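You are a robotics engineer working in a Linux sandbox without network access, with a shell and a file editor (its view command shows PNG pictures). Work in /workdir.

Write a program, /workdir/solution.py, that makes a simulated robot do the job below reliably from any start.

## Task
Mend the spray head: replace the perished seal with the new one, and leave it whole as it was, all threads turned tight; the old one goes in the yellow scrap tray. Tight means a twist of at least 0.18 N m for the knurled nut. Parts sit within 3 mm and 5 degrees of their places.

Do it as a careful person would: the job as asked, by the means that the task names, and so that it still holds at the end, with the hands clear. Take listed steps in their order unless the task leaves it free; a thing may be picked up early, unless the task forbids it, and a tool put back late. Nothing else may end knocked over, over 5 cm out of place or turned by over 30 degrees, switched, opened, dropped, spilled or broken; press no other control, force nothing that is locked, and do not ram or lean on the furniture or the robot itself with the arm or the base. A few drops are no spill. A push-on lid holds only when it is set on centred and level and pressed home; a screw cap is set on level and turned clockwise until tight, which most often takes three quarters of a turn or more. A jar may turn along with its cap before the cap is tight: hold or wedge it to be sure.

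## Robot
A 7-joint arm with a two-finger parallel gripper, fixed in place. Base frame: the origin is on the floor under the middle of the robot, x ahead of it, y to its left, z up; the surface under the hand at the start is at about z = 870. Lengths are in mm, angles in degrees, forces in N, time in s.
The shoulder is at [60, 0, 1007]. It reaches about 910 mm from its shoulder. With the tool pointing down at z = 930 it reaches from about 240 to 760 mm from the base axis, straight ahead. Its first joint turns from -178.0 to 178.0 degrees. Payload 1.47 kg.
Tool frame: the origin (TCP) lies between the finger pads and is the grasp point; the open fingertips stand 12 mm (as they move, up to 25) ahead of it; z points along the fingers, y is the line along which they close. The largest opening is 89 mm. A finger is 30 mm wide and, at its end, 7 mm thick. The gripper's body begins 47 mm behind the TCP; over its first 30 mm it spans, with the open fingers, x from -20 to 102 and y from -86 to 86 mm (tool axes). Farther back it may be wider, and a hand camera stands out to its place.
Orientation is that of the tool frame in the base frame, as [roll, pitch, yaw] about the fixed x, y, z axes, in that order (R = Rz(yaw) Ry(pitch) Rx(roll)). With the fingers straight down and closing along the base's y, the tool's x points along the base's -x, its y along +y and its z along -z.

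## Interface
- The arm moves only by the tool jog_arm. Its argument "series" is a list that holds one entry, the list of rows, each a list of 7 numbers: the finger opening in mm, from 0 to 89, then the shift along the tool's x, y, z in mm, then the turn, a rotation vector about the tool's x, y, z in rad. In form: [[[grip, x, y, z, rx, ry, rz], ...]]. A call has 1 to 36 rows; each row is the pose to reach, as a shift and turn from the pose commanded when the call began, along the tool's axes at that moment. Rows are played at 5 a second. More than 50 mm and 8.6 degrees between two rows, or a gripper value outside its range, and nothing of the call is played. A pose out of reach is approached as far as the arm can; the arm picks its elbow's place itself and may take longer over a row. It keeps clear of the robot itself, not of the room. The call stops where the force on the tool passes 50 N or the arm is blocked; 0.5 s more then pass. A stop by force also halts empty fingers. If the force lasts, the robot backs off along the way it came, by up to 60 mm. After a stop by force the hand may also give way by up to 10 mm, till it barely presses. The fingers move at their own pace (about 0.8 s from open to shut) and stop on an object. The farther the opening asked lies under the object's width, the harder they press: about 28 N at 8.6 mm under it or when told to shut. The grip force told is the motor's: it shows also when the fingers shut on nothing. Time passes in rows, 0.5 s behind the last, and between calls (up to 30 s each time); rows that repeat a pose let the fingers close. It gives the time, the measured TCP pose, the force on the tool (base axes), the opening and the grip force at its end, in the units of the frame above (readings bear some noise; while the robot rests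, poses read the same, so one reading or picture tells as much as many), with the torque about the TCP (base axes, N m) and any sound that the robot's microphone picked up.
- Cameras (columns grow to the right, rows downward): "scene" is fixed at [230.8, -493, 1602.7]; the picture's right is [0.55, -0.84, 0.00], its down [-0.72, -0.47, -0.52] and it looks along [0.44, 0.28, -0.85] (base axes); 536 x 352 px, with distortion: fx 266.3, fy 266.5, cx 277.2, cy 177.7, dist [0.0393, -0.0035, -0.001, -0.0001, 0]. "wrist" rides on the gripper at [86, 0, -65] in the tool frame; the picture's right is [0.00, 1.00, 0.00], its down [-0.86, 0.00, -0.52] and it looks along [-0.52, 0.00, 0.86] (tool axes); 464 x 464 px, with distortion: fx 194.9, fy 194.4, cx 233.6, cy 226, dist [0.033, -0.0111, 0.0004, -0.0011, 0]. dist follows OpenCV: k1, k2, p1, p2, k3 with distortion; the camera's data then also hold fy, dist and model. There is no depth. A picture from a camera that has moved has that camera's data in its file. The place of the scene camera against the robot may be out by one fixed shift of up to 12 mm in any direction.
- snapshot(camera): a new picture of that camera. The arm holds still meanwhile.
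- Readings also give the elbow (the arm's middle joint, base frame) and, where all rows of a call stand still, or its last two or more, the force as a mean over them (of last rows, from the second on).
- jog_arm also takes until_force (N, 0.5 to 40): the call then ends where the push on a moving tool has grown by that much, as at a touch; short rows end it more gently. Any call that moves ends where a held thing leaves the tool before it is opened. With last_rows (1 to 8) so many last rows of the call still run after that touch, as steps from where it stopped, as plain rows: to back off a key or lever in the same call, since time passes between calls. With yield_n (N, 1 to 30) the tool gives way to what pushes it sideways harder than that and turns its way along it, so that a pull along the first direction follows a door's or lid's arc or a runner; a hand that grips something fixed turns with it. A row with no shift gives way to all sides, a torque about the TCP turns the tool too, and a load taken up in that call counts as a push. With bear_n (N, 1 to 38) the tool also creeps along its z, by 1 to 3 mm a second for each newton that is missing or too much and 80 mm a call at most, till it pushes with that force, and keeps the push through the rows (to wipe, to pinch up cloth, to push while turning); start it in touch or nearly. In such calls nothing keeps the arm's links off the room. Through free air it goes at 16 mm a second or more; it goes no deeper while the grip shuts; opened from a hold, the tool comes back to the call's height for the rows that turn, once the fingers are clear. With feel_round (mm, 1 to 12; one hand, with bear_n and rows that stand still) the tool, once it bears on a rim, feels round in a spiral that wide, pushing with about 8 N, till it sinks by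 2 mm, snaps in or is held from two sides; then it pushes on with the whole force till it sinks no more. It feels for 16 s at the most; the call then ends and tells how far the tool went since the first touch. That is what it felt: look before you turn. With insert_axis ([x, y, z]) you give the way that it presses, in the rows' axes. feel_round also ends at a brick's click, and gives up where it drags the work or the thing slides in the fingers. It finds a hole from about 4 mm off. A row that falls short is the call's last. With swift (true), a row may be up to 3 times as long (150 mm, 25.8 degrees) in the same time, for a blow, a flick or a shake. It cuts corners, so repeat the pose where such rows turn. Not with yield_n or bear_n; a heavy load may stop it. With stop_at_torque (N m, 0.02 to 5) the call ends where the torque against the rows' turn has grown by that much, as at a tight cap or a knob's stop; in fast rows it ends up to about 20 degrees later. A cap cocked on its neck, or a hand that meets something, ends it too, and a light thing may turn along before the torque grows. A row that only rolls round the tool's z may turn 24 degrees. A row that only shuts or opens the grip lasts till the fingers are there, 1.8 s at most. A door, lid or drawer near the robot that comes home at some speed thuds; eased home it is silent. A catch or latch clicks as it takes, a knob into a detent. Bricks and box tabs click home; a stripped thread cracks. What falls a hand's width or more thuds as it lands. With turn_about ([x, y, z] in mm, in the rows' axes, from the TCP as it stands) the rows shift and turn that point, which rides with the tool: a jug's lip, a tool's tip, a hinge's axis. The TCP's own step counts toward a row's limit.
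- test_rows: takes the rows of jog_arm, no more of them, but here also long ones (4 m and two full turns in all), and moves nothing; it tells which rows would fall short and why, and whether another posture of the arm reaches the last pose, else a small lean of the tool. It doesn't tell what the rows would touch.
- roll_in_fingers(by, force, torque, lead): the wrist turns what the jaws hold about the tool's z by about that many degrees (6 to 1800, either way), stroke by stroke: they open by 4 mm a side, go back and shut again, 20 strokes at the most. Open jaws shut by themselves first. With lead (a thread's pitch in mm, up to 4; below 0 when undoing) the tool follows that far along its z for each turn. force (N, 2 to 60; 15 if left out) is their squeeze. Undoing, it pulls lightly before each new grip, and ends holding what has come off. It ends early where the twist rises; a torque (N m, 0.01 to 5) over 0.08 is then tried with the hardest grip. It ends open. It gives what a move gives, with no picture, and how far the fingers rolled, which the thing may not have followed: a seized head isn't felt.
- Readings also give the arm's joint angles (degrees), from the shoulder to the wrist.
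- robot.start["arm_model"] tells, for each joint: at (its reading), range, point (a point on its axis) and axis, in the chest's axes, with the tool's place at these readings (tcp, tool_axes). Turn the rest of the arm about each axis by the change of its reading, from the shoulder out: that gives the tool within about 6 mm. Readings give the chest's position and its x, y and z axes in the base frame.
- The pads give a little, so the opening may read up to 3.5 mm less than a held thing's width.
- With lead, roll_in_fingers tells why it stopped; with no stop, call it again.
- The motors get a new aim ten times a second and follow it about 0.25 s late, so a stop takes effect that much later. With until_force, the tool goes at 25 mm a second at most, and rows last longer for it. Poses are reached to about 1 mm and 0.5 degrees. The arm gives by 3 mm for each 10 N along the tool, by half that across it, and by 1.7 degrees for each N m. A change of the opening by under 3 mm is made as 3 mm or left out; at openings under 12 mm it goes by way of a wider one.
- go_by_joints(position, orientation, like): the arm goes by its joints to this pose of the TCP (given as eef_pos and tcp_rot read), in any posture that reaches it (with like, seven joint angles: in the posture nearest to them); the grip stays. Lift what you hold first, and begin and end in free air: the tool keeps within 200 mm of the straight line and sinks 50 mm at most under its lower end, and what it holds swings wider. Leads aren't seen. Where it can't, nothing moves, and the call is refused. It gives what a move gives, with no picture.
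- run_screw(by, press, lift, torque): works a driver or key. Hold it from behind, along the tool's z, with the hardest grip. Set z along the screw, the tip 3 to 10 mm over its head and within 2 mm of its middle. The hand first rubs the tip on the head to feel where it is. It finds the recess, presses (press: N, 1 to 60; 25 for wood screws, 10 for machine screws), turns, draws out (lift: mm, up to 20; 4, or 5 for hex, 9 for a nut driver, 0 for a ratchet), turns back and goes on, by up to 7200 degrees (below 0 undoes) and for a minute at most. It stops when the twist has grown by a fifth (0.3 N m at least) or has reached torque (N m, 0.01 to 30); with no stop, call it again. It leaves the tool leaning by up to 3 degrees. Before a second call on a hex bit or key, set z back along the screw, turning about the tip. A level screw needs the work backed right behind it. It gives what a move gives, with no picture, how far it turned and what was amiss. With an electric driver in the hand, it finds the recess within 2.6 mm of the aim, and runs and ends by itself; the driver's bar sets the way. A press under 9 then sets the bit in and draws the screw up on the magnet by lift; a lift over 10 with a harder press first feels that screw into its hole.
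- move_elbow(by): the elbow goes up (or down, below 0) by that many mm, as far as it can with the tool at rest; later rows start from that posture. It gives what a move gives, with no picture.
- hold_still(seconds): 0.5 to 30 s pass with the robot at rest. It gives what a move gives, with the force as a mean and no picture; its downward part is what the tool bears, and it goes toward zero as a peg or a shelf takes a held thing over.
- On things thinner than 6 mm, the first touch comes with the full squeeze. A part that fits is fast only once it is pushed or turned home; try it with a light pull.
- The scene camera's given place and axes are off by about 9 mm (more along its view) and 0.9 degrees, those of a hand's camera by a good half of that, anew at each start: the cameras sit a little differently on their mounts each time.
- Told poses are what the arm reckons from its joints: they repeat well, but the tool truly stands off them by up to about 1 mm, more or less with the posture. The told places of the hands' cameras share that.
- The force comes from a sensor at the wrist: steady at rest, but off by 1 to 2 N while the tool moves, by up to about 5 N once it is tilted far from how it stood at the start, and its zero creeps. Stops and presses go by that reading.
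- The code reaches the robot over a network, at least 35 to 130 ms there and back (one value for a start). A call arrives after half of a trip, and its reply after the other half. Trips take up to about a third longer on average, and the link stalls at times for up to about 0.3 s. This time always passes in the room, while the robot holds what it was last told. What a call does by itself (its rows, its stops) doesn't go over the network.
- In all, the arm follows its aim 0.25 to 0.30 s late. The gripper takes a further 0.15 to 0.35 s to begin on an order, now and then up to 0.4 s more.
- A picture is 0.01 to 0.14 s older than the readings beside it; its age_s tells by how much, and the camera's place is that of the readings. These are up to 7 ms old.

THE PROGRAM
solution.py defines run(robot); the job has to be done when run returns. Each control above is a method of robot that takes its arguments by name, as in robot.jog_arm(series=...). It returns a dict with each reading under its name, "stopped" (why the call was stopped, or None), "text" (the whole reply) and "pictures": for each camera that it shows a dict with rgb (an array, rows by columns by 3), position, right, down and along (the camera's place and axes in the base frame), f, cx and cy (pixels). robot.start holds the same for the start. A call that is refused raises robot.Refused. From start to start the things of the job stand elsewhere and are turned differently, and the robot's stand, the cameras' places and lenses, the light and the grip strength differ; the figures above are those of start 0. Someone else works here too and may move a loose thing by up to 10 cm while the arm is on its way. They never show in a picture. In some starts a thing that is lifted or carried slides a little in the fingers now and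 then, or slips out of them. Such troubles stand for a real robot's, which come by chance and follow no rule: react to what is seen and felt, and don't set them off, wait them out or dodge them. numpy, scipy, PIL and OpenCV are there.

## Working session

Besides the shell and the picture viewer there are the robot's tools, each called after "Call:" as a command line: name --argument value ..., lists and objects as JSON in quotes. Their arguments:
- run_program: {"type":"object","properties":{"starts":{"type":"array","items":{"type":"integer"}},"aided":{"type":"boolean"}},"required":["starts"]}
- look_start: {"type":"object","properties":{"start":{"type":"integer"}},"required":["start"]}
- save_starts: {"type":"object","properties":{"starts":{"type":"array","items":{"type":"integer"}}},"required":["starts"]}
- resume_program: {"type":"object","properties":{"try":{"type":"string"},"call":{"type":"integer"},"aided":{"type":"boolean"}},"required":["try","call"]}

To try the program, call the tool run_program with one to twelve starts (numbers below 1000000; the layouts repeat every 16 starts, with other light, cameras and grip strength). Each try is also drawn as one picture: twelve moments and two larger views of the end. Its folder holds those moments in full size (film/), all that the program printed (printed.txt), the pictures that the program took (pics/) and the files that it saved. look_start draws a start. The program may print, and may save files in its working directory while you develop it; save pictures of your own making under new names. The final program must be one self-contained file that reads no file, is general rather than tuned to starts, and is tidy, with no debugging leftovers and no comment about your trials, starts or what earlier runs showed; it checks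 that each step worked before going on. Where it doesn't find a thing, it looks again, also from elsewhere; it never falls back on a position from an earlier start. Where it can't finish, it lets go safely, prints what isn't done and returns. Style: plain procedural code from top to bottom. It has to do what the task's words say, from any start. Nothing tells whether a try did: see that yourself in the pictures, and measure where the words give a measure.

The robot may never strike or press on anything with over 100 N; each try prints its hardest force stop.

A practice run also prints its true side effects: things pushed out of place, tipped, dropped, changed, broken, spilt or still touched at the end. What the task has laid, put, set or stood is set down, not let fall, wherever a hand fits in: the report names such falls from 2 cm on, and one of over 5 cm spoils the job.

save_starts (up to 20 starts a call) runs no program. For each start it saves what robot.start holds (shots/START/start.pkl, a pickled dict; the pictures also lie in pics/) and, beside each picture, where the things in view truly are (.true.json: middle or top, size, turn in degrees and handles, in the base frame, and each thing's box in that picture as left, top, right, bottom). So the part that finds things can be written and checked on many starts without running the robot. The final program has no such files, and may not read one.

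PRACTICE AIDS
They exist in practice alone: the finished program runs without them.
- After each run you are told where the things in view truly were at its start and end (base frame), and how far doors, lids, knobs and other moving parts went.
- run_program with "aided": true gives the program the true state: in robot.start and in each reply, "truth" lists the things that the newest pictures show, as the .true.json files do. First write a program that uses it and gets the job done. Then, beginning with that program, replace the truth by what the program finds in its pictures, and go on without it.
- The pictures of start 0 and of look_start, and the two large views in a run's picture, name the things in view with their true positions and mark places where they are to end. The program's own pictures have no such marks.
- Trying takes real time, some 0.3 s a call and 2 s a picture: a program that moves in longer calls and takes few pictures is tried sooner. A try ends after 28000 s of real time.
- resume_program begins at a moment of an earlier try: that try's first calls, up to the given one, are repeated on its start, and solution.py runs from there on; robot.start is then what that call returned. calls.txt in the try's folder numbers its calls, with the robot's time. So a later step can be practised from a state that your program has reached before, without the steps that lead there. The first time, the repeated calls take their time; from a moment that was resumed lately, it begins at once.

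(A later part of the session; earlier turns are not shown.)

Call:
run_program --starts '[0,5,7,12,14,11]' --aided true

```text
start 0: the program ran to its end; ended at 37 s after 33 calls; force stops 0; side effects: none; picture: runs/015_start0/film.png
truly, at the start (base frame, mm): spray head middle [678.0, -150.0, 926.0], turned -137.0 degrees; new seal middle [610.0, -247.0, 891.0], turned -137.0 degrees; spray plate middle [678.0, -150.0, 950.0], turned -137.0 degrees; guard ring middle [678.0, -150.0, 955.0], turned -137.0 degrees; knurled nut middle [678.0, -150.0, 968.0], turned -137.0 degrees; yellow scrap tray top [528.0, -180.0, 882.0], turned 89.0 degrees; steel parts dish middle [318.0, -247.0, 891.0], turned -135.0 degrees; scrap tray middle [528.0, -180.0, 887.0], turned 89.0 degrees; peeler hose tail drawer middle [693.0, -325.0, 1200.0], slid to 0.0 (shut 0.0, open 135.0); peeler table foot drawer middle [566.0, -453.0, 1200.0], slid to 0.0 (shut 0.0, open 135.0); sink hose tail drawer middle [693.0, -325.0, 1285.0], slid to 0.0 (shut 0.0, open 135.0); urn control knob drawer middle [693.0, -325.0, 1115.0], slid to -0.0 (shut 0.0, open 135.0); sink table foot drawer middle [566.0, -453.0, 1285.0], slid to 0.0 (shut 0.0, open 135.0); urn plug fuse drawer middle [566.0, -453.0, 1115.0], slid to 0.0 (shut 0.0, open 135.0); laundry control knob drawer middle [693.0, -325.0, 1030.0], slid to 0.0 (shut 0.0, open 135.0); table foot middle [526.0, -470.0, 1029.0], turned 105.0 degrees
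truly, at the end (base frame, mm): spray head middle [678.0, -150.0, 926.0], turned -137.0 degrees; new seal middle [610.0, -247.0, 891.0], turned -137.0 degrees; spray plate middle [678.0, -150.0, 950.0], turned -137.0 degrees; guard ring middle [678.0, -150.0, 955.0], turned -137.0 degrees; knurled nut middle [678.0, -150.0, 968.0], turned -137.0 degrees; yellow scrap tray top [528.0, -180.0, 882.0], turned 89.0 degrees; repair board middle [651.0, -161.0, 882.0], turned -137.0 degrees; scrap tray middle [528.0, -180.0, 887.0], turned 89.0 degrees; laundry plug fuse drawer middle [820.0, -198.0, 1030.0], slid to -0.0 (shut 0.0, open 135.0); laundry control knob drawer middle [693.0, -325.0, 1030.0], slid to 0.0 (shut 0.0, open 135.0); urn lid knob drawer middle [820.0, -198.0, 1115.0], slid to 0.0 (shut 0.0, open 135.0); urn control knob drawer middle [693.0, -325.0, 1115.0], slid to -0.0 (shut 0.0, open 135.0); peeler control knob drawer middle [820.0, -198.0, 1200.0], slid to 0.0 (shut 0.0, open 135.0); peeler hose tail drawer middle [693.0, -325.0, 1200.0], slid to 0.0 (shut 0.0, open 135.0); laundry sealing ring drawer middle [948.0, -71.0, 1030.0], slid to 0.0 (shut 0.0, open 135.0); urn sealing ring drawer middle [948.0, -71.0, 1115.0], slid to 0.0 (shut 0.0, open 135.0)
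truly, parts that move: peeler hose tail drawer slides from 0 (shut) to 135 (open) mm: 0 at the start, 0 to 0 on the way, 0 at the end; peeler table foot drawer slides from 0 (shut) to 135 (open) mm: 0 at the start, 0 to 0 on the way, 0 at the end; sink hose tail drawer slides from 0 (shut) to 135 (open) mm: 0 at the start, 0 to 0 on the way, 0 at the end; urn control knob drawer slides from 0 (shut) to 135 (open) mm: -0 at the start, -0 to -0 on the way, -0 at the end; sink table foot drawer slides from 0 (shut) to 135 (open) mm: 0 at the start, 0 to 0 on the way, 0 at the end; urn plug fuse drawer slides from 0 (shut) to 135 (open) mm: 0 at the start, 0 to 0 on the way, 0 at the end; laundry control knob drawer slides from 0 (shut) to 135 (open) mm: 0 at the start, 0 to 0 on the way, 0 at the end; peeler tap washer drawer slides from 0 (shut) to 135 (open) mm: 0 at the start, 0 to 0 on the way, 0 at the end

start 5: the program crashed; ended at 5 s after 5 calls; force stops 0; side effects: none; picture: runs/015_start5/film.png
truly, at the start (base frame, mm): spray head middle [432.0, -441.0, 926.0], turned -133.0 degrees; new seal middle [355.0, -550.0, 891.0], turned -135.0 degrees; spray plate middle [432.0, -441.0, 950.0], turned -133.0 degrees; guard ring middle [432.0, -441.0, 955.0], turned -133.0 degrees; knurled nut middle [433.0, -441.0, 968.0], turned -133.0 degrees; yellow scrap tray top [276.0, -580.0, 882.0], turned -135.0 degrees; spray head leaflet middle [659.0, -119.0, 1003.0], turned -138.0 degrees
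truly, at the end (base frame, mm): spray head middle [432.0, -441.0, 926.0], turned -133.0 degrees; new seal middle [355.0, -550.0, 891.0], turned -135.0 degrees; spray plate middle [432.0, -441.0, 950.0], turned -133.0 degrees; guard ring middle [432.0, -441.0, 955.0], turned -133.0 degrees; knurled nut middle [433.0, -441.0, 968.0], turned -133.0 degrees; yellow scrap tray top [276.0, -580.0, 882.0], turned -135.0 degrees; repair board middle [392.0, -463.0, 882.0], turned -135.0 degrees
Traceback (most recent call last):
  File "solution.py", line 88, in run
    ax=[t for n,t in G.truth.items() if 'drawer' in n][0]['axis']; nh=np.degrees(np.arctan2(ax[1],ax[0]))%360
       ~~~~~~~~~~~~~~~~~~~~~~~~~~~~~~~~~~~~~~~~~~~~~~~^^^
IndexError: list index out of range

start 7: the program crashed; ended at 6 s after 5 calls; force stops 0; side effects: none; picture: runs/015_start7/film.png
truly, at the start (base frame, mm): spray head middle [675.0, -250.0, 926.0], turned -125.0 degrees; new seal middle [602.0, -373.0, 891.0], turned -135.0 degrees; spray plate middle [675.0, -250.0, 950.0], turned -125.0 degrees; guard ring middle [675.0, -250.0, 955.0], turned -125.0 degrees; knurled nut middle [675.0, -250.0, 968.0], turned -125.0 degrees; yellow scrap tray top [521.0, -305.0, 882.0], turned -112.0 degrees; steel parts dish middle [354.0, -424.0, 891.0], turned -135.0 degrees; scrap tray middle [521.0, -305.0, 887.0], turned -112.0 degrees
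truly, at the end (base frame, mm): spray head middle [675.0, -250.0, 926.0], turned -125.0 degrees; new seal middle [602.0, -373.0, 891.0], turned -135.0 degrees; spray plate middle [675.0, -250.0, 950.0], turned -125.0 degrees; guard ring middle [675.0, -250.0, 955.0], turned -125.0 degrees; knurled nut middle [675.0, -250.0, 968.0], turned -125.0 degrees; yellow scrap tray top [521.0, -305.0, 882.0], turned -112.0 degrees; steel parts dish middle [354.0, -424.0, 891.0], turned -135.0 degrees; scrap tray middle [521.0, -305.0, 887.0], turned -112.0 degrees
Traceback (most recent call last):
  File "solution.py", line 88, in run
    ax=[t for n,t in G.truth.items() if 'drawer' in n][0]['axis']; nh=np.degrees(np.arctan2(ax[1],ax[0]))%360
       ~~~~~~~~~~~~~~~~~~~~~~~~~~~~~~~~~~~~~~~~~~~~~~~^^^
IndexError: list index out of range

start 12: the program ran to its end; ended at 38 s after 33 calls; force stops 0; side effects: none; picture: runs/015_start12/film.png
truly, at the start (base frame, mm): spray head middle [657.0, -130.0, 926.0], turned -136.0 degrees; new seal middle [602.0, -232.0, 891.0], turned -135.0 degrees; spray plate middle [657.0, -130.0, 950.0], turned -136.0 degrees; guard ring middle [657.0, -130.0, 955.0], turned -136.0 degrees; knurled nut middle [657.0, -130.0, 968.0], turned -136.0 degrees; yellow scrap tray top [621.0, -307.0, 879.0], turned 136.0 degrees; plug fuse middle [543.0, -494.0, 1120.0], turned 110.0 degrees; peeler table foot drawer middle [601.0, -488.0, 1200.0], slid to 0.0 (shut 0.0, open 135.0); sink table foot drawer middle [601.0, -488.0, 1285.0], slid to 0.0 (shut 0.0, open 135.0); urn plug fuse drawer middle [601.0, -488.0, 1115.0], slid to 0.0 (shut 0.0, open 135.0); steel parts dish middle [354.0, -283.0, 891.0], turned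 -135.0 degrees; peeler hose tail drawer middle [728.0, -361.0, 1200.0], slid to 0.0 (shut 0.0, open 135.0); sink hose tail drawer middle [728.0, -361.0, 1285.0], slid to 0.0 (shut 0.0, open 135.0); laundry table foot drawer middle [601.0, -488.0, 1030.0], slid to 0.0 (shut 0.0, open 135.0); urn control knob drawer middle [728.0, -361.0, 1115.0], slid to -0.0 (shut 0.0, open 135.0); peeler tap washer drawer middle [474.0, -615.0, 1200.0], slid to 0.0 (shut 0.0, open 135.0)
truly, at the end (base frame, mm): spray head middle [657.0, -130.0, 926.0], turned -136.0 degrees; new seal middle [602.0, -232.0, 891.0], turned -135.0 degrees; spray plate middle [657.0, -130.0, 950.0], turned -136.0 degrees; guard ring middle [657.0, -130.0, 955.0], turned -136.0 degrees; knurled nut middle [657.0, -130.0, 968.0], turned -136.0 degrees; yellow scrap tray top [621.0, -307.0, 879.0], turned 136.0 degrees; repair board middle [640.0, -145.0, 882.0], turned -135.0 degrees; scrap tray middle [622.0, -308.0, 884.0], turned 136.0 degrees; laundry plug fuse drawer middle [856.0, -233.0, 1030.0], slid to -0.0 (shut 0.0, open 135.0); laundry control knob drawer middle [728.0, -361.0, 1030.0], slid to 0.0 (shut 0.0, open 135.0); urn lid knob drawer middle [856.0, -233.0, 1115.0], slid to 0.0 (shut 0.0, open 135.0); steel parts dish middle [354.0, -283.0, 891.0], turned -135.0 degrees; peeler control knob drawer middle [856.0, -233.0, 1200.0], slid to 0.0 (shut 0.0, open 135.0); peeler hose tail drawer middle [728.0, -361.0, 1200.0], slid to 0.0 (shut 0.0, open 135.0); laundry sealing ring drawer middle [983.0, -106.0, 1030.0], slid to 0.0 (shut 0.0, open 135.0); laundry table foot drawer middle [601.0, -488.0, 1030.0], slid to 0.0 (shut 0.0, open 135.0)
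truly, parts that move: peeler table foot drawer slides from 0 (shut) to 135 (open) mm: 0 at the start, 0 to 0 on the way, 0 at the end; sink table foot drawer slides from 0 (shut) to 135 (open) mm: 0 at the start, 0 to 0 on the way, 0 at the end; urn plug fuse drawer slides from 0 (shut) to 135 (open) mm: 0 at the start, 0 to 0 on the way, 0 at the end; peeler hose tail drawer slides from 0 (shut) to 135 (open) mm: 0 at the start, 0 to 0 on the way, 0 at the end; sink hose tail drawer slides from 0 (shut) to 135 (open) mm: 0 at the start, 0 to 0 on the way, 0 at the end; laundry table foot drawer slides from 0 (shut) to 135 (open) mm: 0 at the start, 0 to 0 on the way, 0 at the end; urn control knob drawer slides from 0 (shut) to 135 (open) mm: -0 at the start, -0 to -0 on the way, -0 at the end; peeler tap washer drawer slides from 0 (shut) to 135 (open) mm: 0 at the start, 0 to 0 on the way, 0 at the end

start 14: the program ran to its end; ended at 30 s after 30 calls; force stops 0; side effects: none; picture: runs/015_start14/film.png
truly, at the start (base frame, mm): spray head middle [644.0, -16.0, 926.0], turned -134.0 degrees; new seal middle [532.0, -161.0, 891.0], turned -135.0 degrees; spray plate middle [644.0, -16.0, 950.0], turned -134.0 degrees; guard ring middle [644.0, -16.0, 955.0], turned -134.0 degrees; knurled nut middle [644.0, -16.0, 968.0], turned -134.0 degrees; yellow scrap tray top [502.0, -66.0, 882.0], turned 128.0 degrees; scrap tray middle [502.0, -66.0, 887.0], turned 128.0 degrees
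truly, at the end (base frame, mm): spray head middle [644.0, -16.0, 926.0], turned -134.0 degrees; new seal middle [532.0, -161.0, 891.0], turned -135.0 degrees; spray plate middle [644.0, -16.0, 950.0], turned -134.0 degrees; guard ring middle [644.0, -16.0, 955.0], turned -134.0 degrees; knurled nut middle [644.0, -16.0, 968.0], turned -134.0 degrees; yellow scrap tray top [502.0, -66.0, 882.0], turned 128.0 degrees; repair board middle [569.0, -74.0, 882.0], turned -135.0 degrees; scrap tray middle [502.0, -66.0, 887.0], turned 128.0 degrees; laundry plug fuse drawer middle [785.0, -163.0, 1030.0], slid to -0.0 (shut 0.0, open 135.0); urn lid knob drawer middle [785.0, -163.0, 1115.0], slid to 0.0 (shut 0.0, open 135.0); laundry sealing ring drawer middle [912.0, -35.0, 1030.0], slid to 0.0 (shut 0.0, open 135.0); peeler control knob drawer middle [785.0, -163.0, 1200.0], slid to 0.0 (shut 0.0, open 135.0); urn control knob drawer middle [658.0, -290.0, 1115.0], slid to -0.0 (shut 0.0, open 135.0); urn sealing ring drawer middle [912.0, -35.0, 1115.0], slid to 0.0 (shut 0.0, open 135.0); spray head leaflet middle [819.0, 290.0, 1003.0], turned -141.0 degrees; peeler hose tail drawer middle [658.0, -290.0, 1200.0], slid to 0.0 (shut 0.0, open 135.0)
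truly, parts that move: peeler hose tail drawer slides from 0 (shut) to 135 (open) mm: 0 at the start, 0 to 0 on the way, 0 at the end; urn control knob drawer slides from 0 (shut) to 135 (open) mm: -0 at the start, -0 to -0 on the way, -0 at the end; sink hose tail drawer slides from 0 (shut) to 135 (open) mm: 0 at the start, 0 to 0 on the way, 0 at the end; laundry control knob drawer slides from 0 (shut) to 135 (open) mm: 0 at the start, 0 to 0 on the way, 0 at the end; peeler table foot drawer slides from 0 (shut) to 135 (open) mm: 0 at the start, 0 to 0 on the way, 0 at the end; urn plug fuse drawer slides from 0 (shut) to 135 (open) mm: 0 at the start, 0 to 0 on the way, 0 at the end; sink table foot drawer slides from 0 (shut) to 135 (open) mm: 0 at the start, 0 to 0 on the way, 0 at the end; laundry table foot drawer slides from 0 (shut) to 135 (open) mm: 0 at the start, 0 to 0 on the way, 0 at the end

start 11: the program ran to its end; ended at 37 s after 33 calls; force stops 0; side effects: none; picture: runs/015_start11/film.png
truly, at the start (base frame, mm): spray head middle [555.0, 65.0, 926.0], turned -107.0 degrees; new seal middle [590.0, -88.0, 891.0], turned -90.0 degrees; spray plate middle [555.0, 65.0, 950.0], turned -107.0 degrees; guard ring middle [555.0, 65.0, 955.0], turned -107.0 degrees; knurled nut middle [555.0, 65.0, 968.0], turned -107.0 degrees; yellow scrap tray top [555.0, -165.0, 882.0], turned -90.0 degrees; scrap tray middle [555.0, -165.0, 887.0], turned -90.0 degrees; steel parts dish middle [450.0, -300.0, 891.0], turned -90.0 degrees; urn control knob drawer middle [770.0, -90.0, 1115.0], slid to -0.0 (shut 0.0, open 135.0); peeler hose tail drawer middle [770.0, -90.0, 1200.0], slid to 0.0 (shut 0.0, open 135.0);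 urn plug fuse drawer middle [770.0, -270.0, 1115.0], slid to 0.0 (shut 0.0, open 135.0); peeler table foot drawer middle [770.0, -270.0, 1200.0], slid to 0.0 (shut 0.0, open 135.0); table foot middle [762.0, -230.0, 1029.0], turned 159.0 degrees; laundry control knob drawer middle [770.0, -90.0, 1030.0], slid to 0.0 (shut 0.0, open 135.0); laundry table foot drawer middle [770.0, -270.0, 1030.0], slid to 0.0 (shut 0.0, open 135.0); sink hose tail drawer middle [770.0, -90.0, 1285.0], slid to 0.0 (shut 0.0, open 135.0)
truly, at the end (base frame, mm): spray head middle [555.0, 65.0, 926.0], turned -107.0 degrees; new seal middle [590.0, -88.0, 891.0], turned -90.0 degrees; spray plate middle [555.0, 65.0, 950.0], turned -107.0 degrees; guard ring middle [555.0, 65.0, 955.0], turned -107.0 degrees; knurled nut middle [555.0, 65.0, 968.0], turned -107.0 degrees; yellow scrap tray top [555.0, -165.0, 882.0], turned -90.0 degrees; repair board middle [555.0, 0.0, 882.0], turned -90.0 degrees; laundry plug fuse drawer middle [770.0, 90.0, 1030.0], slid to -0.0 (shut 0.0, open 135.0); scrap tray middle [555.0, -165.0, 887.0], turned -90.0 degrees; urn lid knob drawer middle [770.0, 90.0, 1115.0], slid to 0.0 (shut 0.0, open 135.0); laundry control knob drawer middle [770.0, -90.0, 1030.0], slid to 0.0 (shut 0.0, open 135.0); laundry sealing ring drawer middle [770.0, 270.0, 1030.0], slid to 0.0 (shut 0.0, open 135.0); peeler control knob drawer middle [770.0, 90.0, 1200.0], slid to 0.0 (shut 0.0, open 135.0); urn control knob drawer middle [770.0, -90.0, 1115.0], slid to -0.0 (shut 0.0, open 135.0); urn sealing ring drawer middle [770.0, 270.0, 1115.0], slid to 0.0 (shut 0.0, open 135.0); peeler hose tail drawer middle [770.0, -90.0, 1200.0], slid to 0.0 (shut 0.0, open 135.0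)
truly, parts that move: urn control knob drawer slides from 0 (shut) to 135 (open) mm: -0 at the start, -0 to -0 on the way, -0 at the end; peeler hose tail drawer slides from 0 (shut) to 135 (open) mm: 0 at the start, 0 to 0 on the way, 0 at the end; urn plug fuse drawer slides from 0 (shut) to 135 (open) mm: 0 at the start, 0 to 0 on the way, 0 at the end; peeler table foot drawer slides from 0 (shut) to 135 (open) mm: 0 at the start, 0 to 0 on the way, 0 at the end; laundry control knob drawer slides from 0 (shut) to 135 (open) mm: 0 at the start, 0 to 0 on the way, 0 at the end; laundry table foot drawer slides from 0 (shut) to 135 (open) mm: 0 at the start, 0 to 0 on the way, 0 at the end; sink hose tail drawer slides from 0 (shut) to 135 (open) mm: 0 at the start, 0 to 0 on the way, 0 at the end; peeler control knob drawer slides from 0 (shut) to 135 (open) mm: 0 at the start, 0 to 0 on the way, 0 at the end
```

```bash
cd /workdir; ls -d runs/* | tail -6; for D in $(ls -d runs/* | tail -6); do stat -c '%y' $D/x_s0.pkl $D/truth.pkl | cut -c12-19 | tr '\n' ' '; grep -c 'reach\|stopped' $D/log.txt; done; grep -A1 -h 'move_elbow\|joints' runs/*_start0/log.txt | grep -v '^go\|^--' | cut -c1-200
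```

```text
runs/015_start0
runs/015_start11
runs/015_start12
runs/015_start14
runs/015_start5
runs/015_start7
09:11:49 09:12:45 2
09:11:50 09:12:47 2
09:11:51 09:12:45 2
09:12:24 09:13:06 2
09:12:22 1
09:11:52 1
   joints [-88.7, -69.0, 21.7, 128.6, 56.4, 115.6, 100.3] [73.9, 255.9, 1157.9]
move_elbow  t 2.8 [350.3, 0.0, 1169.9] [179.8, 30.0, -155.1] e [ 0.3 -0.  -0.1] [0.2 0.1 0. ] F [-0.5, 0.1, -0.5] T [-0.01, -0.12, -0.03] g 88.8 0.1 J7 101.5  {'out of reach, approached as far as the 
[-86.3, -68.0, 21.6, 128.8, 55.4, 113.7, 101.5] [63.2, 253.9, 1162.0]
   joints [-107.7, -60.7, 17.8, 131.1, 45.5, 97.6, 112.6] [146.0, 215.0, 1193.9]
   joints [-97.9, -56.0, 36.7, 109.0, 33.6, 116.3, 109.7] [121.0, 212.8, 1205.9]
   joints [-9.3, -32.1, -2.6, 112.5, -1.6, 99.6, -153.2] [-50.1, 16.0, 1282.9]
move_elbow  t 16.6 [341.8, -68.2, 1169.9] [-179.9, 0.1, 141.3] e [-0.   0.2 -0.1] [-0.1 -0.  -0.1] F [0.2, -0.4, -0.3] T [0.05, 0.05, -0.01] g 88.8 0.0 J7 -153.1  {'out of reach, approached as far as 
[-9.4, -32.1, -2.5, 112.4, -1.5, 99.6, -153.1] [-50.1, 16.0, 1282.9]
   joints [-12.1, -28.2, 19.7, 129.3, -21.7, 48.3, -128.1] [-29.1, 37.2, 1288.9]
   joints [-18.7, -27.7, 13.7, 141.5, -26.9, 34.1, -128.0] [-22.1, 40.9, 1290.2]
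   joints [-21.9, 1.0, 37.1, 110.4, -44.5, 60.6, -91.1] [115.0, 11.8, 1299.0]
   joints [-33.4, 20.4, 27.6, 84.1, -9.6, 77.6, -151.7] [195.1, -60.0, 1265.0]
   joints [-39.2, 15.4, 25.9, 90.4, -7.0, 75.5, -158.8] [170.1, -60.2, 1276.9]
   joints [-26.6, 27.2, 25.8, 74.3, -11.7, 81.3, -112.6] [228.1, -57.8, 1245.9]
   joints [-18.4, 34.8, 19.6, 61.4, -11.0, 85.6, -77.7] [262.8, -48.9, 1218.9]
   joints [-14.7, 40.0, 19.2, 53.0, -12.2, 88.8, -76.0] [282.9, -40.8, 1198.9]
   joints [-24.6, 20.5, 26.8, 87.3, -9.8, 74.5, -108.0] [203.1, -39.0, 1264.8]
   joints [-18.6, 17.6, 21.3, 94.8, -33.4, 63.7, -96.3] [194.0, -25.0, 1272.1]
   joints [-27.4, 8.3, 25.2, 109.9, -24.2, 42.8, -134.3] [150.0, -21.0, 1290.0]
   joints [-31.0, 24.0, 24.8, 82.0, -10.4, 76.0, -152.0] [211.0, -65.1, 1254.9]stat: cannot statx 'runs/015_start5/truth.pkl': No such file or directory
stat: cannot statx 'runs/015_start7/truth.pkl': No such file or directory
```

```bash
cd /workdir; cat dev/lib0.py; cat dev/e12.py; ls runs/015_start0 | head -50
```

```text
import numpy as np, cv2, pickle, json
from scipy.spatial.transform import Rotation as Ro
np.set_printoptions(suppress=True,precision=2,linewidth=200)
class S: pass
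G=S()
def init(robot):
    G.robot=robot; G.last=robot.start; G.grip=89.0; G.n=0; G.truth={}; G.log=open('log.txt','w')
    G.cmd=pose()
    tr(robot.start)
def P(*a): print(*a,file=G.log,flush=True)
def tr(r):
    t=r.get('truth')
    if t:
        for x in t: G.truth[x['name']]=x
def pose(r=None):
    r=r or G.last
    return np.array(r['eef_pos'],float),Ro.from_euler('xyz',r['tcp_rot'],degrees=True).as_matrix()
def down(yaw,tilt=0):
    return Ro.from_euler('z',yaw,degrees=True).as_matrix()@Ro.from_euler('y',tilt,degrees=True).as_matrix()@np.diag([1.,-1,-1])
def tip(g): return 12+np.sqrt(55**2-(g/2-9)**2)-42.04
def show(tag,r):
    p,R=pose(r)
    P(tag,'t',r['t'],r['eef_pos'],r['tcp_rot'],'e',(p-G.cmd[0]).round(1),np.degrees(Ro.from_matrix(R@G.cmd[1].T).as_rotvec()).round(1),'F',r['ft_force'],'T',r['wrist_torque'],'g',r['finger_gap'],r['grip_force'],'J7',r['joint angles'][6],(r['stopped'] or '')[:60],{k:v for k,v in r.items() if not k.startswith('stopped in') and k not in('t','eef_pos','tcp_rot','ft_force','wrist_torque','finger_gap','grip_force','stopped','text','pictures','truth','joint angles','elbow','chest position','chest axes','scene','wrist','arm_model',"joints allow a turn about the tool's z of")} or '')
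def call(name,tag='',**k):
    r=getattr(G.robot,name)(**k); G.last=r; tr(r); show(name+' '+tag,r)
    if name!='hold_still': G.cmd=pose()
    return r
def jog(rows,tag='',**k):
    r=G.robot.jog_arm(series=[[list(map(float,r)) for r in rows]],**k); G.last=r; tr(r)
    p0,R0=G.cmd; l=np.array(rows[-1],float); G.grip=l[0]
    G.cmd=(p0+R0@l[1:4],R0@Ro.from_rotvec(l[4:]).as_matrix())
    show(tag,r)
    if r['stopped']:
        pts=np.array([[0]*6]+[x[1:] for x in rows],float); p,R=pose(); m=np.r_[R0.T@(p-p0),Ro.from_matrix(R0.T@R).as_rotvec()]
        c=np.concatenate([a+(b-a)*np.linspace(0,1,41)[:,None] for a,b in zip(pts[:-1],pts[1:])])
        l=c[np.argmin((((c-m)*[1,1,1,100,100,100])**2).sum(1))]
        G.cmd=(p0+R0@l[:3],R0@Ro.from_rotvec(l[3:]).as_matrix())
    if 'bear_n' in k or 'yield_n' in k: G.cmd=pose()
    return r
def move(p=None,R=None,grip=None,step=35,astep=7,hold=0,tag='move',**k):
    p0,R0=G.cmd
    p=p0 if p is None else np.array(p,float); R=R0 if R is None else R
    if grip is not None: G.grip=grip
    d=R0.T@(p-p0); w=Ro.from_matrix(R0.T@R).as_rotvec()
    n=int(max(1,np.ceil(np.linalg.norm(d)/step),np.ceil(np.degrees(np.linalg.norm(w))/astep)))
    rows=[[G.grip,*(d*i/n),*(w*i/n)] for i in range(1,n+1)]
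    rows+= [rows[-1]]*hold
    return jog(rows,tag,**k)
def rel(d,**k): return move(G.cmd[0]+d,**k)
def snap(name,cam='wrist',names=()):
    r=G.robot.snapshot(camera=cam); tr(r)
    pic=r['pictures'][cam]
    d=dict(pic); d['eef_pos']=G.last['eef_pos']; d['tcp_rot']=G.last['tcp_rot']; d['gap']=G.last['finger_gap']; d['truth']=r.get('truth')
    pickle.dump(d,open(f'x_{name}.pkl','wb'))
    for t in r.get('truth') or []:
        if any(n in t['name'] for n in names): P('     ',name,t['name'],t.get('centre'),t.get('size'),t.get('yaw'),t.get('tilt'),t.get('foot_top_z'),{k:v for k,v in t.items() if k not in('name','centre','size','yaw','tilt','foot_top_z','box')} or '')
    return r
def zt(z,g): return z+tip(g)
def putdown(xy,z,R,op,tag):
    move([*xy,1040],R); move([*xy,z+5],R)
    rel([0,0,-12],step=1,until_force=3,tag='touch '+tag)
    move(grip=op,tag='open'); rel([0,0,30])
SH=np.array([60.,0])
def az(p): return np.degrees(np.arctan2(p[1]-SH[1],p[0]-SH[0]))
def dirv(a): return np.array([np.cos(np.radians(a)),np.sin(np.radians(a)),0])
def hl():
    p,R=G.cmd; h=np.degrees(np.arctan2(R[0,1],-R[1,1])); l=np.degrees(np.arcsin(-R[2,0]))
    ref=az(p)+360-G.last['joint angles'][6]
    return h+360*np.round((ref-h)/360),l
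def go(p,h,l=0,grip=None,tag='go'):
    p=np.array(p,float); p0=G.cmd[0]; h0,l0=hl()
    h=az(p)+180+(h-az(p)-180)%360
    if grip is not None: G.grip=grip
    n=int(max(1,np.ceil(np.linalg.norm(p-p0)/45),np.ceil(np.hypot(h-h0,l-l0)/8)))
    ps=[(p0+(p-p0)*i/n,down(h0+(h-h0)*i/n,l0+(l-l0)*i/n)) for i in range(1,n+1)]
    for k in range(0,n,20):
        q,R=G.cmd
        r=jog([[G.grip,*(R.T@(a-q)),*Ro.from_matrix(R.T@b).as_rotvec()] for a,b in ps[k:k+20]],tag)
    P('   joints',r['joint angles'],r['elbow'])
    return r
def run(robot):
    init(robot)
    s=1 if robot.start['joint angles'][6]>0 else -1
    go([*(SH+290*dirv(0)[:2]),1170],180+s*25,30); snap('s0')
    r=call('move_elbow',by=300); P(r['joint angles'],r['elbow'])
    go([*(SH+290*dirv(-45)[:2]),1170],135+s*25,30); snap('s1')
    H=np.array(G.truth['spray head']['centre'],float); H[2]=0
    ax=[t for n,t in G.truth.items() if 'drawer' in n][0]['axis']; nh=np.degrees(np.arctan2(ax[1],ax[0]))%360
    d0=nh-az(H)-180; s2=1 if d0>-5 else -1
    A=az(H)
    if s2!=s:
        go([*(SH+290*dirv(A)[:2]),1170],A+180+s*25,0)
        go([*(SH+290*dirv(A)[:2]),1170],A+180+s2*25,0); s=s2
    r=call('move_elbow',by=300); P(r['joint angles'],r['elbow'])
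    n=dirv(nh); Z=np.array([0,0,1.]); a=dirv(nh+90)
    h0=A+180+s*max(20,s*d0-15)
    go(H+230*n+1130*Z,h0,40); snap('k0')
    go(H+170*n+1060*Z-s*a*70,h0+s*5,40); snap('k1')
    go(H+170*n+1060*Z+s*a*70,h0+s*20,40); snap('k2')
    k=0
    for dh,d,lat,z,l in ((0,70,0,1020,0),(0,70,60,1020,0),(35,70,0,1020,0),(70,70,0,1020,0),(70,70,-50,1020,0),(35,130,0,1000,0),(35,70,0,1000,25),(0,70,-50,1000,25),(0,50,0,1000,0)):
        h=h0+s*dh
        p=H+d*dirv(h)+lat*dirv(h+90); p+=max(0,50-(p-H)@n)*n
        go(p+z*Z,h,l); snap(f'c{k}'); k+=1
    pickle.dump(G.truth,open('truth.pkl','wb'))
calls.txt
film
film.png
log.txt
pics
printed.txt
solution.py
truth.pkl
x_c0.pkl
x_c1.pkl
x_c2.pkl
x_c3.pkl
x_c4.pkl
x_c5.pkl
x_c6.pkl
x_c7.pkl
x_c8.pkl
x_k0.pkl
x_k1.pkl
x_k2.pkl
x_s0.pkl
x_s1.pkl
```

```bash
cd /workdir; cat dev/v.py; cat dev/geo.py; cat runs/015_start0/log.txt; python3 -c "
import pickle
d=pickle.load(open('shots/0/start.pkl','rb'))
print(d.keys())
for k,v in d.items():
    if k!='pictures': print(k, str(v)[:600])
print({k:(v if k!='rgb' else v.shape) for k,v in d['pictures']['wrist'].items()})
"
```

```text
import sys,pickle,cv2,numpy as np,glob
# v.py out rundir scale cols name[:x0,y0,x1,y1]...
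out,d,sc,cols=sys.argv[1],sys.argv[2],float(sys.argv[3]),int(sys.argv[4])
ims=[]
for a in sys.argv[5:]:
    n,*c=a.split(':')
    f=glob.glob(f'{d}/**/x_{n}.pkl',recursive=True)
    im=pickle.load(open(f[0],'rb'))['rgb'] if f else cv2.imread(glob.glob(f'{d}/**/{n}*.png',recursive=True)[0])[...,::-1]
    if c: x0,y0,x1,y1=map(int,c[0].split(',')); im=im[y0:y1,x0:x1]
    im=cv2.resize(np.ascontiguousarray(im),None,fx=sc,fy=sc,interpolation=cv2.INTER_CUBIC); cv2.putText(im,n,(3,16),0,0.55,(255,0,255),1); ims.append(im)
H=max(i.shape[0] for i in ims);W=max(i.shape[1] for i in ims)
ims=[np.pad(i,((0,H-i.shape[0]),(0,W-i.shape[1]),(0,0))) for i in ims]
while len(ims)%cols: ims.append(ims[0]*0)
cv2.imwrite(f'view/{out}.png',np.vstack([np.hstack(ims[i:i+cols]) for i in range(0,len(ims),cols)])[...,::-1])
import pickle,json,numpy as np,cv2,sys
for s in range(16):
    th={}
    for c in('wrist','scene'):
        for t in json.load(open(f'shots/{s}/pics/000_{c}.true.json'))['things']: th[t['name']]=t
    dr=[t for n,t in th.items() if 'drawer' in n]
    seal=np.array(th['new seal']['centre'][:2])
    yaw=np.radians(th['new seal']['yaw']); a=np.array([np.cos(yaw),np.sin(yaw)]); n=np.array([a[1],-a[0]])
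    f=lambda p:(int(round((np.array(p[:2])-seal)@a)),int(round((np.array(p[:2])-seal)@n)),p[2])
    print(s,'n',n.round(2),'robot',f([0,0,0]),'head',f(th['spray head']['centre']),th['spray head']['yaw']-th['new seal']['yaw'],'tray',f(th['yellow scrap tray']['top']),(th['yellow scrap tray']['yaw']-th['new seal']['yaw'])%180, 'dish',f(th['steel parts dish']['centre']) if 'steel parts dish' in th else None,'board',f(th['repair board']['centre']) if 'repair board' in th else None, 'leaf',f(th['spray head leaflet']['centre']) if 'spray head leaflet' in th else None)
    print('     ',sorted(set(f(t['handles'][0]) for t in dr)), [f(t['centre']) for t in dr][:1])
d=pickle.load(open('shots/3/start.pkl','rb'))['pictures']['scene']['rgb']
cv2.imwrite('view/a.png',cv2.resize(d[100:350,20:440],None,fx=4,fy=4,interpolation=cv2.INTER_CUBIC)[...,::-1])
go t 1.6 [350.4, 0.5, 1169.9] [-180.0, 30.0, -154.9] e [ 0.4  0.5 -0.1] [-0.  -0.   0.1] F [-0.2, 0.2, -0.6] T [0.02, -0.08, -0.01] g 88.8 0.1 J7 100.3  
   joints [-88.7, -69.0, 21.7, 128.6, 56.4, 115.6, 100.3] [73.9, 255.9, 1157.9]
move_elbow  t 2.8 [350.3, 0.0, 1169.9] [179.8, 30.0, -155.1] e [ 0.3 -0.  -0.1] [0.2 0.1 0. ] F [-0.5, 0.1, -0.5] T [-0.01, -0.12, -0.03] g 88.8 0.1 J7 101.5  {'out of reach, approached as far as the arm can': 'row 1'}
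[-86.3, -68.0, 21.6, 128.8, 55.4, 113.7, 101.5] [63.2, 253.9, 1162.0]
go t 4.6 [264.7, -205.3, 1170.1] [179.8, 30.3, 160.1] e [-0.4 -0.2  0.1] [ 0.1 -0.3  0.2] F [-0.1, 0.1, -0.1] T [-0.02, -0.03, -0.01] g 88.8 0.1 J7 112.6  
   joints [-107.7, -60.7, 17.8, 131.1, 45.5, 97.6, 112.6] [146.0, 215.0, 1193.9]
go t 6.6 [341.7, -68.1, 1169.8] [-179.8, 0.1, -168.5] e [-0.1  0.3 -0.2] [-0.2 -0.1  0.1] F [0.4, -0.8, -0.2] T [0.11, 0.06, 0.0] g 88.8 0.0 J7 109.7  
   joints [-97.9, -56.0, 36.7, 109.0, 33.6, 116.3, 109.7] [121.0, 212.8, 1205.9]
go t 11.2 [342.2, -67.9, 1169.7] [179.8, 0.0, -9.5] e [ 0.4  0.5 -0.3] [-0.2  0.   0.2] F [0.1, 0.0, -0.2] T [0.02, 0.01, 0.0] g 88.8 0.0 J7 -19.3  
go t 15.7 [341.6, -68.2, 1169.8] [-179.8, 0.1, 141.5] e [-0.2  0.2 -0.2] [-0.2  0.   0.1] F [0.5, -0.4, -0.3] T [0.06, 0.08, -0.01] g 88.8 0.0 J7 -153.2  
   joints [-9.3, -32.1, -2.6, 112.5, -1.6, 99.6, -153.2] [-50.1, 16.0, 1282.9]
move_elbow  t 16.6 [341.8, -68.2, 1169.9] [-179.9, 0.1, 141.3] e [-0.   0.2 -0.1] [-0.1 -0.  -0.1] F [0.2, -0.4, -0.3] T [0.05, 0.05, -0.01] g 88.8 0.0 J7 -153.1  {'out of reach, approached as far as the arm can': 'row 1'}
[-9.4, -32.1, -2.5, 112.4, -1.5, 99.6, -153.1] [-50.1, 16.0, 1282.9]
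go t 18.4 [515.5, 13.2, 1130.5] [179.9, 39.9, 146.3] e [0.1 0.6 0.5] [0.1 0.  0. ] F [-0.3, 0.6, -0.1] T [-0.08, -0.09, -0.03] g 88.8 0.1 J7 -128.1  
   joints [-12.1, -28.2, 19.7, 129.3, -21.7, 48.3, -128.1] [-29.1, 37.2, 1288.9]
go t 19.8 [508.2, -79.4, 1059.9] [-180.0, 40.0, 141.7] e [-0.1 -0.1 -0.1] [-0.   0.   0.3] F [0.0, -0.3, -0.1] T [0.01, -0.02, -0.01] g 88.8 0.0 J7 -128.0  
   joints [-18.7, -27.7, 13.7, 141.5, -26.9, 34.1, -128.0] [-22.1, 40.9, 1290.2]
go t 21.4 [607.0, 19.6, 1060.8] [179.8, 40.3, 126.1] e [-0.3 -0.1  0.8] [-0.2 -0.3 -0.1] F [-0.1, 0.1, -0.1] T [-0.02, -0.04, -0.02] g 88.8 0.2 J7 -91.1  
   joints [-21.9, 1.0, 37.1, 110.4, -44.5, 60.6, -91.1] [115.0, 11.8, 1299.0]
go t 23.5 [619.8, -111.7, 1020.7] [-180.0, 0.1, 146.5] e [ 0.1 -0.5  0.7] [-0.1 -0.1  0.1] F [0.1, -0.2, 0.0] T [0.01, 0.0, -0.02] g 88.8 0.1 J7 -151.7  
   joints [-33.4, 20.4, 27.6, 84.1, -9.6, 77.6, -151.7] [195.1, -60.0, 1265.0]
go t 24.8 [585.8, -161.4, 1020.9] [-180.0, 0.2, 146.5] e [-0.7 -0.2  0.9] [-0.1 -0.2  0.1] F [-0.1, 0.0, -0.3] T [-0.02, -0.01, -0.01] g 88.8 0.0 J7 -158.8  
   joints [-39.2, 15.4, 25.9, 90.4, -7.0, 75.5, -158.8] [170.1, -60.2, 1276.9]
go t 26.6 [652.4, -85.4, 1020.7] [-179.8, 0.0, 111.1] e [-0.1 -0.6  0.7] [-0.1  0.2 -0.3] F [0.2, -0.4, 0.1] T [0.07, 0.04, 0.0] g 88.8 0.0 J7 -112.6  
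   joints [-26.6, 27.2, 25.8, 74.3, -11.7, 81.3, -112.6] [228.1, -57.8, 1245.9]
go t 28.5 [684.9, -72.4, 1021.0] [-179.8, 0.0, 76.5] e [-0. -0.  1.] [0.  0.2 0.1] F [0.1, -0.2, -0.2] T [0.02, 0.01, 0.0] g 88.8 0.1 J7 -77.7  
   joints [-18.4, 34.8, 19.6, 61.4, -11.0, 85.6, -77.7] [262.8, -48.9, 1218.9]
go t 29.6 [703.0, -53.5, 1019.7] [-179.8, 0.0, 76.5] e [-0.3  0.5 -0.3] [0.  0.2 0.1] F [0.0, 0.2, -0.3] T [-0.03, -0.01, 0.0] g 88.8 0.1 J7 -76.0  
   joints [-14.7, 40.0, 19.2, 53.0, -12.2, 88.8, -76.0] [282.9, -40.8, 1198.9]
go t 31.4 [629.9, -28.9, 1000.2] [-179.9, 0.4, 111.4] e [-0.8  0.   0.2] [-0.4 -0.1  0. ] F [-0.2, -0.1, 0.1] T [0.01, -0.02, 0.01] g 88.8 0.1 J7 -108.0  
   joints [-24.6, 20.5, 26.8, 87.3, -9.8, 74.5, -108.0] [203.1, -39.0, 1264.8]
go t 32.9 [652.3, -84.7, 1000.0] [179.9, 24.9, 111.3] e [-0.2  0.1  0. ] [ 0.1 -0.  -0. ] F [0.5, -0.8, -0.5] T [0.08, 0.04, -0.02] g 88.8 0.1 J7 -96.3  
   joints [-18.6, 17.6, 21.3, 94.8, -33.4, 63.7, -96.3] [194.0, -25.0, 1272.1]
go t 34.8 [647.6, -70.3, 1001.4] [-180.0, 25.4, 146.2] e [ 0.2 -0.7  1.4] [-0.2 -0.3 -0.2] F [-0.3, 0.0, 0.1] T [-0.02, -0.05, -0.02] g 88.8 0.0 J7 -134.3  
   joints [-27.4, 8.3, 25.2, 109.9, -24.2, 42.8, -134.3] [150.0, -21.0, 1290.0]
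go t 36.5 [635.2, -121.8, 1000.9] [-179.9, 0.3, 146.5] e [-0.5 -0.2  0.9] [-0.2 -0.2  0.1] F [0.1, 0.0, -0.3] T [0.0, 0.02, -0.01] g 88.8 0.1 J7 -152.0  
   joints [-31.0, 24.0, 24.8, 82.0, -10.4, 76.0, -152.0] [211.0, -65.1, 1254.9]
dict_keys(['stopped', 'text', 't', 'eef_pos', 'tcp_rot', 'ft_force', 'wrist_torque', 'finger_gap', 'grip_force', 'joint angles', 'elbow', 'chest position', 'chest axes', 'pictures', 'arm_model'])
stopped None
text t: 0.0
eef_pos: [358.8, -104.1, 1203.7]
tcp_rot: [179.9, 0.0, -179.9]
ft_force: [0.0, 0.0, 0.0]
wrist_torque: [0.0, 0.0, 0.0]
finger_gap: 88.8
grip_force: 0.1
joint angles: [-111.7, -51.5, 40.2, 97.3, 36.1, 121.0, 116.5]
elbow: [166.9, 176.9, 1220.9]
chest position: [-0.1, -0.0, 1007.1]
chest axes: [[1.0, 0.0, 0.0], [0.0, 1.0, 0.0], [0.0, 0.0, 1.0]]
t 0.0
eef_pos [358.8, -104.1, 1203.7]
tcp_rot [179.9, 0.0, -179.9]
ft_force [0.0, 0.0, 0.0]
wrist_torque [0.0, 0.0, 0.0]
finger_gap 88.8
grip_force 0.1
joint angles [-111.7, -51.5, 40.2, 97.3, 36.1, 121.0, 116.5]
elbow [166.9, 176.9, 1220.9]
chest position [-0.1, -0.0, 1007.1]
chest axes [[1.0, 0.0, 0.0], [0.0, 1.0, 0.0], [0.0, 0.0, 1.0]]
arm_model {'at': [-111.68, -51.46, 40.23, 97.27, 36.06, 120.96, 116.54], 'range': [[-175.0, 175.0], [-116.0, 118.0], [-175.0, 175.0], [-3.0, 181.0], [-175.0, 175.0], [-95.0, 178.0], [-175.0, 175.0]], 'point': [[60.0, 0.0, 0.0], [60.0, 0.0, 0.0], [144.7, 213.0, 182.6], [167.0, 177.2, 213.9], [325.0, -36.3, 443.5], [325.0, -36.3, 443.5], [359.0, -104.2, 346.5]], 'axis': [[0.0, 0.0, 1.0], [0.9293, -0.3694, 0.0], [0.289, 0.7269, 0.623], [0.8581, 0.0918, -0.5052], [0.3844, -0.7672, 0.5135], [0.8941, 0.4479, -0.0001], [-0.0006, 0.0009, -1.0]], 'slides': [False, False, False, False, False, False, False], 'tcp'
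{'position': array([ 272.4, -103.7, 1268.3]), 'right': array([-1.7e-03,  1.0e+00,  7.0e-04]), 'down': array([0.8563, 0.0012, 0.5164]), 'along': array([ 0.5164,  0.0014, -0.8563]), 'f': 194.9, 'cx': 233.6, 'cy': 226.0, 'fy': 194.4, 'dist': array([ 0.033 , -0.0111,  0.0004, -0.0011,  0.    ]), 'model': 'radial', 'age_s': 0.029, 'rgb': (464, 464, 3)}
```

```bash
cd /workdir; python3 dev/v.py a runs/015_start0 1 4 s0 s1 k0 k1 k2 c0 c1 c2 c3 c5 c6 c8; python3 dev/v.py b runs/015_start12 1 4 s0 s1 k0 k1 k2 c0 c1 c2 c3 c5 c6 c8
```

```text
(no output)
```

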